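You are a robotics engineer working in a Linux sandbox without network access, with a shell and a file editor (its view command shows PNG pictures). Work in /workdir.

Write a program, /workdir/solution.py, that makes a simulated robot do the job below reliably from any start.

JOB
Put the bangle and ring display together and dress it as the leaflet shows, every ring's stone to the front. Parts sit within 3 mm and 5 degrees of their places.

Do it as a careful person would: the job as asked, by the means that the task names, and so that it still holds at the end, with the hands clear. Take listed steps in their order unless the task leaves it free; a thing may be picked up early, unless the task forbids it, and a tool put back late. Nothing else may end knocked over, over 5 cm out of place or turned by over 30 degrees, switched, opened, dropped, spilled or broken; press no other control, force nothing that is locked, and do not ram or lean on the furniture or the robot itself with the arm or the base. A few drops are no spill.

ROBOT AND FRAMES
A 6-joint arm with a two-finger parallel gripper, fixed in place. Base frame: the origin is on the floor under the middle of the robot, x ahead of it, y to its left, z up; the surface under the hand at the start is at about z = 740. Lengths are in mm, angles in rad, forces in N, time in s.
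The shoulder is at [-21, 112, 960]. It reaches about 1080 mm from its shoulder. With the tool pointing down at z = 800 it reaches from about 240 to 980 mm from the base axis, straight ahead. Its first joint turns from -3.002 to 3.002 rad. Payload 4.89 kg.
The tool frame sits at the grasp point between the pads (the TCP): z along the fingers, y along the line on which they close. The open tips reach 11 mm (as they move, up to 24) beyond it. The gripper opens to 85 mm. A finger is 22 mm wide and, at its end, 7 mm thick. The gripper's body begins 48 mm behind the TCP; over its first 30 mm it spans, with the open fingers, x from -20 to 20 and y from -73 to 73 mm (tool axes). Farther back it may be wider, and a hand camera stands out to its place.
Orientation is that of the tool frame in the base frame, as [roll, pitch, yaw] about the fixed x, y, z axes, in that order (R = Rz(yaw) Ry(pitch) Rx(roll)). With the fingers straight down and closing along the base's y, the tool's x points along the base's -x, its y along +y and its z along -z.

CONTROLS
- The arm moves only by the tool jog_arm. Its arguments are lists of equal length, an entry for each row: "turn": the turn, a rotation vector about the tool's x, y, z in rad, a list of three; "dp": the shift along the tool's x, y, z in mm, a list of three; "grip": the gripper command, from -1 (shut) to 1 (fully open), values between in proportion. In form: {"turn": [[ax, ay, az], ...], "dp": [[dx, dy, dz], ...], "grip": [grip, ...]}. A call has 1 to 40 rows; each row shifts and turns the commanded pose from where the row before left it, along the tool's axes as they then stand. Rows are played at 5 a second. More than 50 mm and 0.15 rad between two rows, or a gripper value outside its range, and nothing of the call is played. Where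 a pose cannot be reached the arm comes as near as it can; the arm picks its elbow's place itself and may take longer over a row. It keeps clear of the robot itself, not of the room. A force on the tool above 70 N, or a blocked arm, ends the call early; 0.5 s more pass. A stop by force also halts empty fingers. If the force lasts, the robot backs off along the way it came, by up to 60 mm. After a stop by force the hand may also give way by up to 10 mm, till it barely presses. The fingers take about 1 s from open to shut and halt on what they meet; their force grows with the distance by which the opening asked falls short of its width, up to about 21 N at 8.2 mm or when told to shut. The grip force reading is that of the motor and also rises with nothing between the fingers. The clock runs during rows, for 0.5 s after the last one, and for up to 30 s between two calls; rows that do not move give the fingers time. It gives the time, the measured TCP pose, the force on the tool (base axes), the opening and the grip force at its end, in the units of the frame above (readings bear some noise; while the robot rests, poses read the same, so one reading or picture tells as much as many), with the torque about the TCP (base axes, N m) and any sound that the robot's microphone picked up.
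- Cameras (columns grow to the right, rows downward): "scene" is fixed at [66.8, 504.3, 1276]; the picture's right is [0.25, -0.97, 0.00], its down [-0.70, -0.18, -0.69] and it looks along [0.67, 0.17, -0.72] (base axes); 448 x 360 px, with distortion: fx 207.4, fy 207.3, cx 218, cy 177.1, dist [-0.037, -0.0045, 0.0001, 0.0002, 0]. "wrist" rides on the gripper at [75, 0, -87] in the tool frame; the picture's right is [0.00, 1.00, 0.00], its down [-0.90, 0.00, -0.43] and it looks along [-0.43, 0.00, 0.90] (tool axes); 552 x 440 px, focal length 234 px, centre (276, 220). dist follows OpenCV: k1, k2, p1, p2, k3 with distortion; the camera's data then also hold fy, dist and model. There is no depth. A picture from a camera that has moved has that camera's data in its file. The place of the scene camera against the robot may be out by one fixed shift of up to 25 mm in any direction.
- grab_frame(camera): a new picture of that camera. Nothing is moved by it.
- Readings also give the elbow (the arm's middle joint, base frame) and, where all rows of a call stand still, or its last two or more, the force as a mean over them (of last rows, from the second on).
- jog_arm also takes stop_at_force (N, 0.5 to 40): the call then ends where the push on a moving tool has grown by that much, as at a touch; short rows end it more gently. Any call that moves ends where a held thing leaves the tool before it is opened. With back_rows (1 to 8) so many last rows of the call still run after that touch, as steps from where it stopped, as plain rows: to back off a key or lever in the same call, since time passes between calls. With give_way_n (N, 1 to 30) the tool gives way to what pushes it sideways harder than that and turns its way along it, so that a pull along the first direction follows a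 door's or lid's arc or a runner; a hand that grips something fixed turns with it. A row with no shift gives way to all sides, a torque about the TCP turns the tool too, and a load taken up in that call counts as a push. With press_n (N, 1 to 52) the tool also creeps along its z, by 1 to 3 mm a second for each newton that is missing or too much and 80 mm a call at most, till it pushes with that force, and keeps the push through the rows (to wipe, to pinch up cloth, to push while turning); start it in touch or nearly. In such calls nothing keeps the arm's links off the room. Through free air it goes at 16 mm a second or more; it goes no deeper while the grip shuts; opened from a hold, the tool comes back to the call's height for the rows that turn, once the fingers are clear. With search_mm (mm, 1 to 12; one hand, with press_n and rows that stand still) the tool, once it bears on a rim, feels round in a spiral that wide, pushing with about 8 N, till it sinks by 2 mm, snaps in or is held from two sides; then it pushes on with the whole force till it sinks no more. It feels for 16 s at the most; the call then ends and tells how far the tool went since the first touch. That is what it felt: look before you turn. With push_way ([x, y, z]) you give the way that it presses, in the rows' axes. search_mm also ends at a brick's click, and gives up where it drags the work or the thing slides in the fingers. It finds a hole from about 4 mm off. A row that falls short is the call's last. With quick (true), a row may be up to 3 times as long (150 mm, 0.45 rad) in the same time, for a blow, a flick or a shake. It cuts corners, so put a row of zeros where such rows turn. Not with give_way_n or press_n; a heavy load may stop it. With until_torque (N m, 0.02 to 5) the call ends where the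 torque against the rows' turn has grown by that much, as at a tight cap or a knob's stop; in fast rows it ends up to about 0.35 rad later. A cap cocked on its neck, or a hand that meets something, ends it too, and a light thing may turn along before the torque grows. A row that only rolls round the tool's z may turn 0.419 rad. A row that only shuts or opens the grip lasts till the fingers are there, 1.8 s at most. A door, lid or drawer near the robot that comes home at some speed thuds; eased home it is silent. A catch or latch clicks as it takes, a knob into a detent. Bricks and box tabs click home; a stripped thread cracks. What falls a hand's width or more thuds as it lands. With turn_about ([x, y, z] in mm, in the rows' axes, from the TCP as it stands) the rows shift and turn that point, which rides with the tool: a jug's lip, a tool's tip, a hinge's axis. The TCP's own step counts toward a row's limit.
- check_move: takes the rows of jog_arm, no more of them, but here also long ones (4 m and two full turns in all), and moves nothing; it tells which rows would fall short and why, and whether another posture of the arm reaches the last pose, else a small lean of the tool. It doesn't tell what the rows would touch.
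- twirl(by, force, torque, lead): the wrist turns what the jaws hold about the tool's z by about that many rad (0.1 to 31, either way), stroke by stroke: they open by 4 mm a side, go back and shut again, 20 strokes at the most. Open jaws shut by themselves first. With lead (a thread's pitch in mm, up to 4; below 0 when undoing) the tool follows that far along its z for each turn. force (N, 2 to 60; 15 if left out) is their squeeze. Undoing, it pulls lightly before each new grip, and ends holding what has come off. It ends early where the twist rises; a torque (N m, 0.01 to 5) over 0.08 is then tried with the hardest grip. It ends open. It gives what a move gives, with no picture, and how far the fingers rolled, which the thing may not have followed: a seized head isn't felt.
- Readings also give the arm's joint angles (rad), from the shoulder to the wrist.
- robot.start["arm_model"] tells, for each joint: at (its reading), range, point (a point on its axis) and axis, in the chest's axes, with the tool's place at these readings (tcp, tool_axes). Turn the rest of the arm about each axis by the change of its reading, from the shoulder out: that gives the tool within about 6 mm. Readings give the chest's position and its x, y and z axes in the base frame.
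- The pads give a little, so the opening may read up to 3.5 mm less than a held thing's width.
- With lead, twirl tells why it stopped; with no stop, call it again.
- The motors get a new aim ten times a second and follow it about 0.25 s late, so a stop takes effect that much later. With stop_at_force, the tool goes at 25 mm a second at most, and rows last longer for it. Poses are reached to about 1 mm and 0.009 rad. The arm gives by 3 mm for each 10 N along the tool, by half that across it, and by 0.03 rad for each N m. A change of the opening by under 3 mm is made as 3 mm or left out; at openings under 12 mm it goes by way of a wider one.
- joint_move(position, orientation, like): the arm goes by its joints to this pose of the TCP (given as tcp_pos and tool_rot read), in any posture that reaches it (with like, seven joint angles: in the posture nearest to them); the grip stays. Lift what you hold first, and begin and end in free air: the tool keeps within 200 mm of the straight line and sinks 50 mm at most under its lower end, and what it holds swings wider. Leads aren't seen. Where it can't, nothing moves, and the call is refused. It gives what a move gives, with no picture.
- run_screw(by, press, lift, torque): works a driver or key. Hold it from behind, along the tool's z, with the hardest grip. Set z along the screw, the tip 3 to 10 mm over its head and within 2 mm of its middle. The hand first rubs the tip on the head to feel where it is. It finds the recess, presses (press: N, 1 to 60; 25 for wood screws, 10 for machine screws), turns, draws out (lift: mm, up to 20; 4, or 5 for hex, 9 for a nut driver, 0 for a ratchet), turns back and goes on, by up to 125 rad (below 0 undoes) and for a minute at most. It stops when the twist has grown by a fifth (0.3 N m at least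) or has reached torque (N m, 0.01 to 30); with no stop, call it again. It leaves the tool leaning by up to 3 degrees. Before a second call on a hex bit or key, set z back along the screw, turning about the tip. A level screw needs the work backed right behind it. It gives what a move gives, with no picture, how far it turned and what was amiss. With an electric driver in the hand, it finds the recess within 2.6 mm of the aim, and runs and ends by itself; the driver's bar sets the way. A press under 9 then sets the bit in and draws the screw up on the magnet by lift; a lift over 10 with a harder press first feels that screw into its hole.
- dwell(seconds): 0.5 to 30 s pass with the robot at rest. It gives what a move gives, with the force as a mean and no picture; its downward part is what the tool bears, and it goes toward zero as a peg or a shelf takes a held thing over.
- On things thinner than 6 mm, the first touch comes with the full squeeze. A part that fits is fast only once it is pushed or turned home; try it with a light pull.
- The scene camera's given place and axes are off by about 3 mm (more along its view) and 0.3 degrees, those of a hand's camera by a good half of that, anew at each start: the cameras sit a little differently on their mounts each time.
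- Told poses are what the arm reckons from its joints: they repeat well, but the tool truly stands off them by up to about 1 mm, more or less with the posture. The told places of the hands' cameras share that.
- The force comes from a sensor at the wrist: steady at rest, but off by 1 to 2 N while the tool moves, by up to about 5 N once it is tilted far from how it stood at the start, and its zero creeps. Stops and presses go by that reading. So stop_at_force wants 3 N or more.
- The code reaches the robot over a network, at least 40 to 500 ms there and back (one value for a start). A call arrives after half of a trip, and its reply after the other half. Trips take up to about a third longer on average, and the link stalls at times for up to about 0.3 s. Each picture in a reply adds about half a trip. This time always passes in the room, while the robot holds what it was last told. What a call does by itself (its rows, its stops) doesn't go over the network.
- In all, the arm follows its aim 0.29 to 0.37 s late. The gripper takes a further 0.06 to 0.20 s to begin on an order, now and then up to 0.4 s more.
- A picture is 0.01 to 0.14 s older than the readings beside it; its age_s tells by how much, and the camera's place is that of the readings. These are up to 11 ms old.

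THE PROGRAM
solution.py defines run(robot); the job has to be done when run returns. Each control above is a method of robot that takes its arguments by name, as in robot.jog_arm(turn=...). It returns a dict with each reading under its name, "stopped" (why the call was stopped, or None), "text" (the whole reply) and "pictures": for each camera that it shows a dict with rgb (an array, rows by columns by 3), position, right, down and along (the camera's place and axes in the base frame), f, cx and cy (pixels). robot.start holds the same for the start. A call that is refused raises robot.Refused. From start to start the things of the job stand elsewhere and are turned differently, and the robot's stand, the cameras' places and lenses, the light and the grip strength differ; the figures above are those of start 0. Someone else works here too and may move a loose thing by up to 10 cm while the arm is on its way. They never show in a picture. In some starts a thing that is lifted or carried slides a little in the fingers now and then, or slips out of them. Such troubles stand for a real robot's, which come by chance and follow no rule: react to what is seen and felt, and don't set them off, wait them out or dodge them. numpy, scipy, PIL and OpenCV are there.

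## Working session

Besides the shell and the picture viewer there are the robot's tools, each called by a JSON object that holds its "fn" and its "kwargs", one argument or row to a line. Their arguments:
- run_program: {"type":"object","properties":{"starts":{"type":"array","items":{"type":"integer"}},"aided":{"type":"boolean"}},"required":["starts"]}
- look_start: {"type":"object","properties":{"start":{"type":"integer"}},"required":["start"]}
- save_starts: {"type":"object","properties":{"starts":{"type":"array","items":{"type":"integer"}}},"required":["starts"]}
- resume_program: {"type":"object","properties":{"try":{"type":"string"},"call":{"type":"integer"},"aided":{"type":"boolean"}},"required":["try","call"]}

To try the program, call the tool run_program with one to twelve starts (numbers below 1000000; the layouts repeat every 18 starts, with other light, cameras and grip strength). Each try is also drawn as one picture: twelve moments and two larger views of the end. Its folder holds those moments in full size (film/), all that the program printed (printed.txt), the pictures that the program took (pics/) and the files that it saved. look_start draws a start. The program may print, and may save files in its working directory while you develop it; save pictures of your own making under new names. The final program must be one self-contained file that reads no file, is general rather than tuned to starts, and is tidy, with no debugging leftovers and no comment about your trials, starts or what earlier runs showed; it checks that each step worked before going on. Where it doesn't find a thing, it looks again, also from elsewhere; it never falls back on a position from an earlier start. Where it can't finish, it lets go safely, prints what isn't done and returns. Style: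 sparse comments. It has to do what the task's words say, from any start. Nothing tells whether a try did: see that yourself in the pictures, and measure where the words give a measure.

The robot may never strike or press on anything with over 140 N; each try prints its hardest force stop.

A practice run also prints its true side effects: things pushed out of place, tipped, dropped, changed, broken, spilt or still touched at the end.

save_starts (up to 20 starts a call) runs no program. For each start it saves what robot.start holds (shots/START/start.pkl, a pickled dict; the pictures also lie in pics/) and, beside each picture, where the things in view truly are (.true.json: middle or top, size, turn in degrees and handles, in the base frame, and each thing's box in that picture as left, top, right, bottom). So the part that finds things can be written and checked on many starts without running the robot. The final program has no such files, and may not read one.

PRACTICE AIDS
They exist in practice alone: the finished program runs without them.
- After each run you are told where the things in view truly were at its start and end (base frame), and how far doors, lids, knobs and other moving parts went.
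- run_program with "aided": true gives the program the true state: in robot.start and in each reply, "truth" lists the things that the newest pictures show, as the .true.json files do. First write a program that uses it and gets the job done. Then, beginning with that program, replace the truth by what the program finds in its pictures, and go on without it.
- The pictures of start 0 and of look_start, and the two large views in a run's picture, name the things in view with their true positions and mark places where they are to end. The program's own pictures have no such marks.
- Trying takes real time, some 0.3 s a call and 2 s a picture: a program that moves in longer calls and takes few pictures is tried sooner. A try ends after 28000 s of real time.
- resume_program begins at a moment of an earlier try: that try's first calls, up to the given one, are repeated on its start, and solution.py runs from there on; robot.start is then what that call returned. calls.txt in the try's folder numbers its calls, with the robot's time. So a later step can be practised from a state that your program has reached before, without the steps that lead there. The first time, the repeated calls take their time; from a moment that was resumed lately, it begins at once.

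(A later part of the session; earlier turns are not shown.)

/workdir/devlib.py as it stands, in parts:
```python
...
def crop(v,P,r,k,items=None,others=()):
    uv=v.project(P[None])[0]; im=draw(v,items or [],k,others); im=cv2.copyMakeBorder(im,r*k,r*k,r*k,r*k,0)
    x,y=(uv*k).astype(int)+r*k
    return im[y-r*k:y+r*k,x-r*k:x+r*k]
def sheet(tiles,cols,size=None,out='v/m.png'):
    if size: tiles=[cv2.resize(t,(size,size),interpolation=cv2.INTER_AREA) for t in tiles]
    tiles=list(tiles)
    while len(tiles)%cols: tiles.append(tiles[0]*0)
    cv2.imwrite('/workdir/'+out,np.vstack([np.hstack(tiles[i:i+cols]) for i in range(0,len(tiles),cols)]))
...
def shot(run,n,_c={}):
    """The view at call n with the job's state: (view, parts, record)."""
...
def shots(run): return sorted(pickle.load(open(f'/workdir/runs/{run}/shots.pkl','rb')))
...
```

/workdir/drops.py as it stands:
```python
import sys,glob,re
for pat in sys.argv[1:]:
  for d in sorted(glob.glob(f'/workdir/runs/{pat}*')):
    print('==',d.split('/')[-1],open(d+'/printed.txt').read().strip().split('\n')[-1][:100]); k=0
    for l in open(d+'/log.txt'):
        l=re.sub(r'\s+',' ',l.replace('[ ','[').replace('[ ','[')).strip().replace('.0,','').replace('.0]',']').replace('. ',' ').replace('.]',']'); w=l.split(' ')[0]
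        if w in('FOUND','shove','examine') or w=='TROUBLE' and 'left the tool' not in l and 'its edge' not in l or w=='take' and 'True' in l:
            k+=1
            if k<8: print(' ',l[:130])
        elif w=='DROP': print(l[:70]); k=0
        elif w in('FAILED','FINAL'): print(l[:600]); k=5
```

{"fn": "run_program", "kwargs": {
  "starts": [1,12,13],
  "aided": true
}}

```text
start 1: the program ran to its end; ended at 1362 s after 594 calls; force stops 0; side effects: none; picture: runs/026_start1/film.png
truly, at the start (base frame, mm): display board middle [377.0, 512.0, 761.0], turned -45.0 degrees; square post middle [294.0, 810.0, 754.0], turned 29.0 degrees; bangle bar middle [484.0, 788.0, 763.0], turned 136.0 degrees; jade bangle middle [622.0, 489.0, 747.0], turned -50.0 degrees; gilt bangle middle [663.0, 298.0, 747.0], turned -22.0 degrees; carnelian bangle middle [733.0, 408.0, 747.0], turned -48.0 degrees; lapis bangle middle [556.0, 379.0, 747.0], turned -37.0 degrees; short ring cone middle [163.0, 591.0, 766.0], turned -69.0 degrees; orange enamel ring middle [448.0, 172.0, 744.0], turned 128.0 degrees; medium ring cone middle [437.0, 721.0, 774.0], turned 37.0 degrees; blue enamel ring middle [344.0, 288.0, 744.0], turned 36.0 degrees; tall ring cone middle [186.0, 782.0, 782.0], turned -114.0 degrees; purple enamel ring middle [546.0, 611.0, 744.0], turned -78.0 degrees; medium ring cone middle [210.0, 658.0, 774.0], turned -41.0 degrees; green enamel ring middle [512.0, 270.0, 744.0], turned -41.0 degrees; short ring cone middle [235.0, 428.0, 766.0], turned 49.0 degrees
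truly, at the end (base frame, mm): display board middle [374.0, 510.0, 761.0], turned -45.0 degrees; square post middle [409.0, 545.0, 830.0], turned -45.0 degrees; bangle bar middle [409.0, 545.0, 913.0], turned -45.0 degrees; jade bangle middle [622.0, 489.0, 747.0], turned -50.0 degrees; gilt bangle middle [663.0, 298.0, 747.0], turned -22.0 degrees; carnelian bangle middle [733.0, 408.0, 747.0], turned -48.0 degrees; lapis bangle middle [556.0, 379.0, 747.0], turned -37.0 degrees; short ring cone middle [163.0, 591.0, 766.0], turned -69.0 degrees; orange enamel ring middle [448.0, 172.0, 744.0], turned 128.0 degrees; medium ring cone middle [437.0, 721.0, 774.0], turned 37.0 degrees; blue enamel ring middle [344.0, 288.0, 744.0], turned 36.0 degrees; tall ring cone middle [186.0, 782.0, 782.0], turned -114.0 degrees; purple enamel ring middle [546.0, 611.0, 744.0], turned -78.0 degrees; medium ring cone middle [210.0, 658.0, 774.0], turned -41.0 degrees; green enamel ring middle [512.0, 270.0, 744.0], turned -41.0 degrees; short ring cone middle [235.0, 428.0, 766.0], turned 49.0 degrees
Stopping: enough.

start 12: the program ran to its end; ended at 2740 s after 963 calls; force stops 0; side effects: none; picture: runs/026_start12/film.png
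truly, at the start (base frame, mm): display board middle [596.0, 527.0, 761.0], turned 136.0 degrees; square post middle [490.0, 821.0, 754.0], turned 11.0 degrees; bangle bar middle [691.0, 797.0, 763.0], turned -46.0 degrees; jade bangle middle [846.0, 480.0, 747.0], turned -52.0 degrees; gilt bangle middle [843.0, 303.0, 747.0], turned -41.0 degrees; carnelian bangle middle [916.0, 387.0, 747.0], turned -58.0 degrees; lapis bangle middle [765.0, 394.0, 747.0], turned -33.0 degrees; short ring cone middle [319.0, 558.0, 766.0], turned 150.0 degrees; orange enamel ring middle [806.0, 186.0, 744.0], turned -34.0 degrees; medium ring cone middle [268.0, 641.0, 774.0], turned 30.0 degrees; blue enamel ring middle [550.0, 311.0, 744.0], turned -70.0 degrees; tall ring cone middle [661.0, 730.0, 782.0], turned 118.0 degrees; purple enamel ring middle [760.0, 602.0, 744.0], turned 8.0 degrees; medium ring cone middle [421.0, 469.0, 774.0], turned -2.0 degrees; green enamel ring middle [605.0, 274.0, 744.0], turned -55.0 degrees; short ring cone middle [425.0, 700.0, 766.0], turned 11.0 degrees
truly, at the end (base frame, mm): display board middle [596.0, 527.0, 761.0], turned 136.0 degrees; square post middle [562.0, 491.0, 830.0], turned 46.0 degrees; bangle bar middle [485.0, 809.0, 763.0], turned 0.0 degrees; lapis bangle middle [765.0, 394.0, 747.0], turned -33.0 degrees; short ring cone middle [319.0, 558.0, 766.0], turned 150.0 degrees; medium ring cone middle [268.0, 641.0, 774.0], turned 30.0 degrees; blue enamel ring middle [550.0, 311.0, 744.0], turned -70.0 degrees; tall ring cone middle [717.0, 842.0, 750.0], turned 166.0 degrees; purple enamel ring middle [752.0, 565.0, 744.0], turned -3.0 degrees; medium ring cone middle [421.0, 469.0, 774.0], turned -2.0 degrees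; green enamel ring middle [605.0, 274.0, 744.0], turned -55.0 degrees; short ring cone middle [425.0, 700.0, 766.0], turned 11.0 degrees; faceted amethyst bead middle [227.0, 943.0, 753.0], turned -35.0 degrees; flat moonstone bead middle [176.0, 886.0, 747.0], turned -72.0 degrees
Stopping: the bar could not be put in its place.

start 13: the program ran to its end; ended at 2602 s after 1002 calls; force stops 0; side effects: show bar was dropped, not set down; show post was dropped, not set down; picture: runs/026_start13/film.png
truly, at the start (base frame, mm): display board middle [446.0, 470.0, 761.0], turned -133.0 degrees; square post middle [437.0, 849.0, 754.0], turned 64.0 degrees; bangle bar middle [602.0, 892.0, 763.0], turned -78.0 degrees; jade bangle middle [799.0, 492.0, 747.0], turned -38.0 degrees; gilt bangle middle [811.0, 292.0, 747.0], turned -50.0 degrees; carnelian bangle middle [905.0, 358.0, 747.0], turned -54.0 degrees; lapis bangle middle [686.0, 418.0, 747.0], turned -28.0 degrees; short ring cone middle [316.0, 707.0, 766.0], turned 30.0 degrees; orange enamel ring middle [715.0, 171.0, 744.0], turned -24.0 degrees; medium ring cone middle [392.0, 766.0, 774.0], turned 129.0 degrees; blue enamel ring middle [587.0, 361.0, 744.0], turned -50.0 degrees; tall ring cone middle [505.0, 678.0, 782.0], turned -153.0 degrees; purple enamel ring middle [635.0, 613.0, 744.0], turned 46.0 degrees; medium ring cone middle [241.0, 716.0, 774.0], turned 19.0 degrees; green enamel ring middle [636.0, 285.0, 744.0], turned -66.0 degrees; short ring cone middle [278.0, 610.0, 766.0], turned -84.0 degrees
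truly, at the end (base frame, mm): display board middle [446.0, 470.0, 761.0], turned -133.0 degrees; square post middle [483.0, 436.0, 830.0], turned -133.0 degrees; bangle bar middle [516.0, 780.0, 763.0], turned -45.0 degrees; jade bangle middle [799.0, 492.0, 747.0], turned -38.0 degrees; gilt bangle middle [811.0, 292.0, 747.0], turned -50.0 degrees; carnelian bangle middle [905.0, 358.0, 747.0], turned -54.0 degrees; lapis bangle middle [686.0, 418.0, 747.0], turned -28.0 degrees; short ring cone middle [312.0, 710.0, 766.0], turned 27.0 degrees; medium ring cone middle [373.0, 785.0, 774.0], turned 123.0 degrees; blue enamel ring middle [587.0, 361.0, 744.0], turned -50.0 degrees; tall ring cone middle [481.0, 687.0, 782.0], turned -168.0 degrees; purple enamel ring middle [637.0, 614.0, 744.0], turned 46.0 degrees; medium ring cone middle [241.0, 716.0, 774.0], turned 19.0 degrees; green enamel ring middle [636.0, 285.0, 744.0], turned -66.0 degrees; short ring cone middle [278.0, 610.0, 766.0], turned -84.0 degrees
Stopping: the bar could not be put in its place.
```

```bash
cd /workdir; sed -i 's/if k<8/if k<9/' drops.py; python drops.py 026 | cut -c1-135 | grep -v FINAL
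```

```text
== 026_start1 Stopping: enough.
DROP post 6 41 [302 796 960] call 59
  examine post 0.92 0.42 [398.5 866.2 752.73] [1 0.02 -0 ] -19.2
  examine post 0.88 0.87 [398.37 866.02 754.01] [1 -0.01 -0.01] -20.4
  FOUND post dt 56 true ([399 867 754], 90) est (([399., 865., 754]), 90, False) call 86
  TROUBLE post no grasp suits the post
  examine post 0.89 0.42 [398.56 865.34 752.69] [1 0.01 0.01] -18.5
  examine post 0.04 0.42 [-18.43 225.7 809.58] [-0.39 -0.7 0.6 ] -26.0
  examine post 0.88 0.42 [399.52 866.05 752.79] [-0.03 1 -0.01] -19.5
  FOUND post dt 176 true ([399 867 754], 90) est None call 151
DROP post 2 13 [396 865 820] call 208
  FOUND post dt 20 true ([383 857 754], 90) est (([382., 857., 754]), 90, False) call 250
DROP post 3 32 [382 867 895] call 263
  FOUND post dt 22 true ([382 868 754], 90) est (([382., 867., 754]), 90, False) call 303
  FOUND medium cone dt 16 true ([437 721 774], 0) est (([436., 720., 774]), 0, False) call 309
DROP bar 9 15 [467 656 948] call 353
  examine bar 0.92 0.92 [410.1 637.28 763.86] [-0 -1 -0.01] -2.5
  FOUND bar dt 33 true ([411 639 763], 90) est (([409., 638., 763]), 0, False) call 369
DROP bar 6 38 [451 632 903] call 382
  FOUND bar dt 14 true ([427 669 763], 90) est (([426., 667., 763]), 0, False) call 392
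DROP bar 8 25 [475 653 865] call 405
  FOUND bar dt 15 true ([389 660 763], 90) est (([388., 659., 763]), 0, False) call 415
  TROUBLE bar the bar does not go in
  TROUBLE bar the bar does not go in
  TROUBLE bar the bar does not go in
  TROUBLE bar the bar is not where it was
  examine bar 0.1 0.42 [315.06 798.83 794.94] [0.22 -0.86 0.47] -2.7
  examine bar 0.11 0.42 [744.17 622.89 851.35] [-0.83 0.56 0.01] -1.0
  FOUND bar dt 65 true ([567 719 763], 0) est (([566., 717., 763]), 0, False) call 572
== 026_start12 Stopping: the bar could not be put in its place.
DROP post 2 32 [500 819 876] call 56
  FOUND post dt 18 true ([543 829 754], 90) est (([545., 827., 754]), 90, False) call 67
DROP post 10 48 [564 776 946] call 81
  FOUND post dt 16 true ([593 771 754], 90) est (([594., 769., 754]), 90, False) call 91
DROP post 12 40 [605 699 899] call 105
  examine post 0.86 0.42 [626.88 734.38 754.48] [1 -0.02 0 ] -7.8
  examine post 0.9 0.42 [626.71 734.25 755.49] [-0.03 -1 -0.02] -8.2
  examine post 0.78 0.81 [626.62 733 754.05] [0.04 -1 -0.02] -8.8
  FOUND post dt 134 true ([625 735 754], 90) est (([625., 733., 754]), 90, False) call 150
DROP bar 9 18 [512 809 869] call 204
  FOUND bar dt 22 true ([690 817 763], 90) est (([691., 815., 763]), 0, False) call 215
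DROP bar 13 17 [445 798 840] call 228
  FOUND bar dt 22 true None est (([475., 832., 763]), 0, False) call 238
DROP bar 9 43 [482 764 960] call 251
  FOUND bar dt 22 true ([501 815 763], 90) est (([500., 813., 763]), 0, False) call 261
  FOUND bar dt 23 true ([509 823 763], 90) est (([508., 821., 763]), 0, False) call 281
  TROUBLE bar the bar does not go in
  TROUBLE bar the bar does not go in
  TROUBLE bar the bar is not where it was
  examine bar 0.05 0.42 [172.69 816.22 846.62] [0.09 -0.5 0.86] 60.0
  examine bar 0.07 0.42 [366.24 750.51 769.9 ] [0.19 -0.66 0.73] 27.7
  examine bar 0.1 0.42 [525.06 665.02 875.13] [-0.95 -0.2 -0.24] -14.8
FAILED the bar could not be put in its place call 951
== 026_start13 Stopping: the bar could not be put in its place.
DROP post 3 22 [436 847 870] call 56
  FOUND post dt 18 true ([417 829 754], 90) est (([415., 829., 754]), 90, False) call 66
  TROUBLE post the post is not where it was
  FOUND post dt 17 true ([417 829 754], 90) est (([415., 829., 754]), 90, False) call 79
DROP post 11 31 [506 722 932] call 91
  FOUND post dt 15 true ([532 737 754], 90) est (([530., 736., 754]), 90, False) call 101
DROP post 9 24 [625 542 884] call 114
  examine post 0.73 0.58 [629.31 572.84 756.06] [0.94 -0.34 -0.02] -0.7
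  FOUND post dt 33 true ([630 574 758], 90) est (([629., 573., 756]), 91, False) call 130
DROP bar 7 16 [553 801 870] call 183
  FOUND bar dt 19 true ([504 814 763], 90) est (([501., 814., 763]), 0, False) call 193
DROP bar 10 19 [538 645 954] call 206
  FOUND bar dt 16 true ([687 648 763], 90) est (([686., 649., 763]), 0, False) call 216
DROP bar 5 32 [687 645 960] call 229
  FOUND bar dt 18 true ([689 648 763], 90) est (([687., 648., 763]), 0, False) call 239
  TROUBLE bar the bar does not go in
  TROUBLE bar the bar does not go in
  TROUBLE bar the bar does not go in
  TROUBLE bar the bar does not go in
  TROUBLE bar the bar does not go in
  TROUBLE bar the bar is not where it was
  examine bar 0.78 0.42 [396.09 746.17 770.24] [-0 -0.36 0.93] -5.7
FAILED the bar could not be put in its place call 990
```

```bash
cd /workdir && cat > t_tmp.py <<'E'
from devlib import *
t=[]
for run,ns in (('026_start1',(365,367,369,392,415)),('026_start12',(215,238,261,281)),('026_start13',(193,216,239))):
    for n in ns:
        S=shots(run); n=min(S,key=lambda k:abs(k-n))
        v,ps,r=shot(run,n); tr=[x for x in r['truth'] if x['name']=='bangle bar']
        P=np.array(tr[0]['centre']) if tr else ps[3].T[:3,3]
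        im=crop(v,P,50,3); cv2.putText(im,f'{run[9:]}:{n} t{tr[0]["tilt"] if tr else ""}',(3,14),0,.5,(0,255,255),1); t.append(im)
sheet(t,6,240)
E
python t_tmp.py
```

```text
(no output)
```

View /workdir/v/m.png

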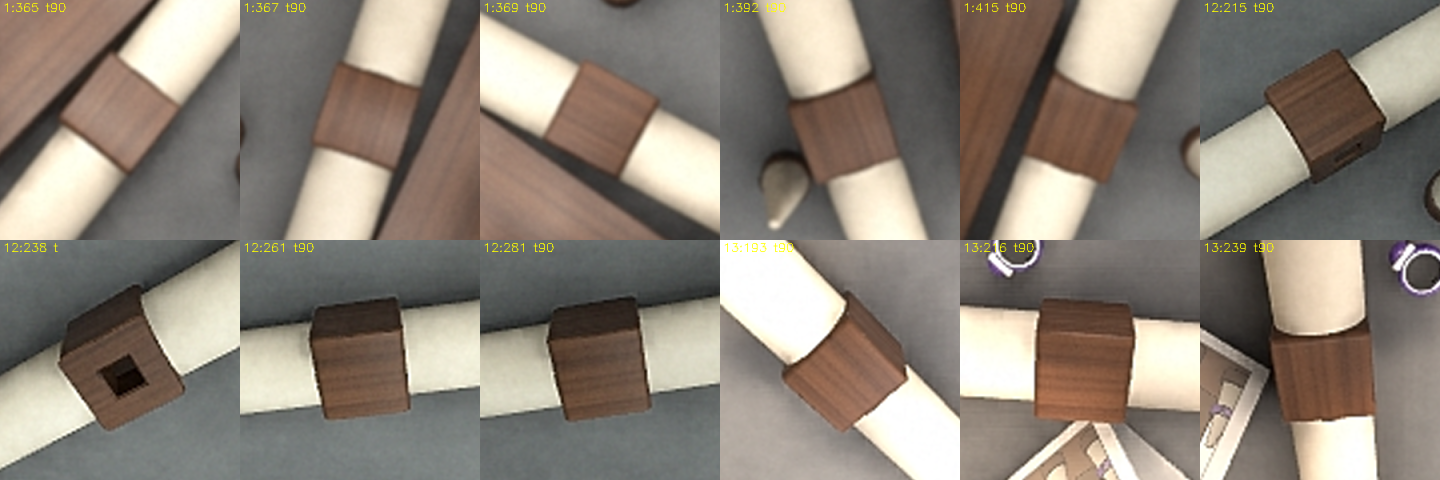

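```bash
cd /workdir && ls && wc -l src/*.py h_*.py
```

```text
bar_e.npy
base.py
brief.py
devlib.py
drops.py
e1.py
e10.py
e11.py
e12.py
e13.py
e14.py
e15.py
e16.py
e2.py
e3.py
e4.py
e5.py
e6.py
e7.py
e8.py
e9.py
ed.py
h_aided.py
h_drop.py
h_full.py
h_log.py
h_rings.py
h_s2.py
h_survey.py
held.py
leaf.pkl
lg.sh
mkresume.py
mont.py
pics
rect.py
runs
shots
solution.py
src
src_old1
src_old2
src_old3
src_old4
src_old5
src_old6
start0
t_al.py
t_al2.py
t_bang.py
t_bar.py
t_board.py
t_cal.py
t_cal2.py
t_cal3.py
t_cal4.py
t_col.py
t_cone.py
t_dim.py
t_edge.py
t_find.py
t_find2.py
t_fit.py
t_hand.py
t_hold.py
t_kin.py
t_leaf.py
t_map.py
t_plan.py
t_ring.py
t_ring2.py
t_round.py
t_round2.py
t_rs.py
t_search.py
t_show.py
t_slips.py
t_surv.py
t_tilt.py
t_tmp.py
t_v1.py
t_wall.py
util.py
v
walls.pkl
x_seat.py
   220 src/a_geom.py
   123 src/b_parts.py
   302 src/c_arm.py
   323 src/d_vision.py
   195 src/e_find.py
   220 src/f_plan.py
   395 src/g_eyes.py
   319 src/h_hands.py
   248 src/i_job.py
    10 src/j_run.py
    50 h_aided.py
    40 h_drop.py
    11 h_full.py
    87 h_log.py
    35 h_rings.py
    11 h_s2.py
    17 h_survey.py
  2606 total
```

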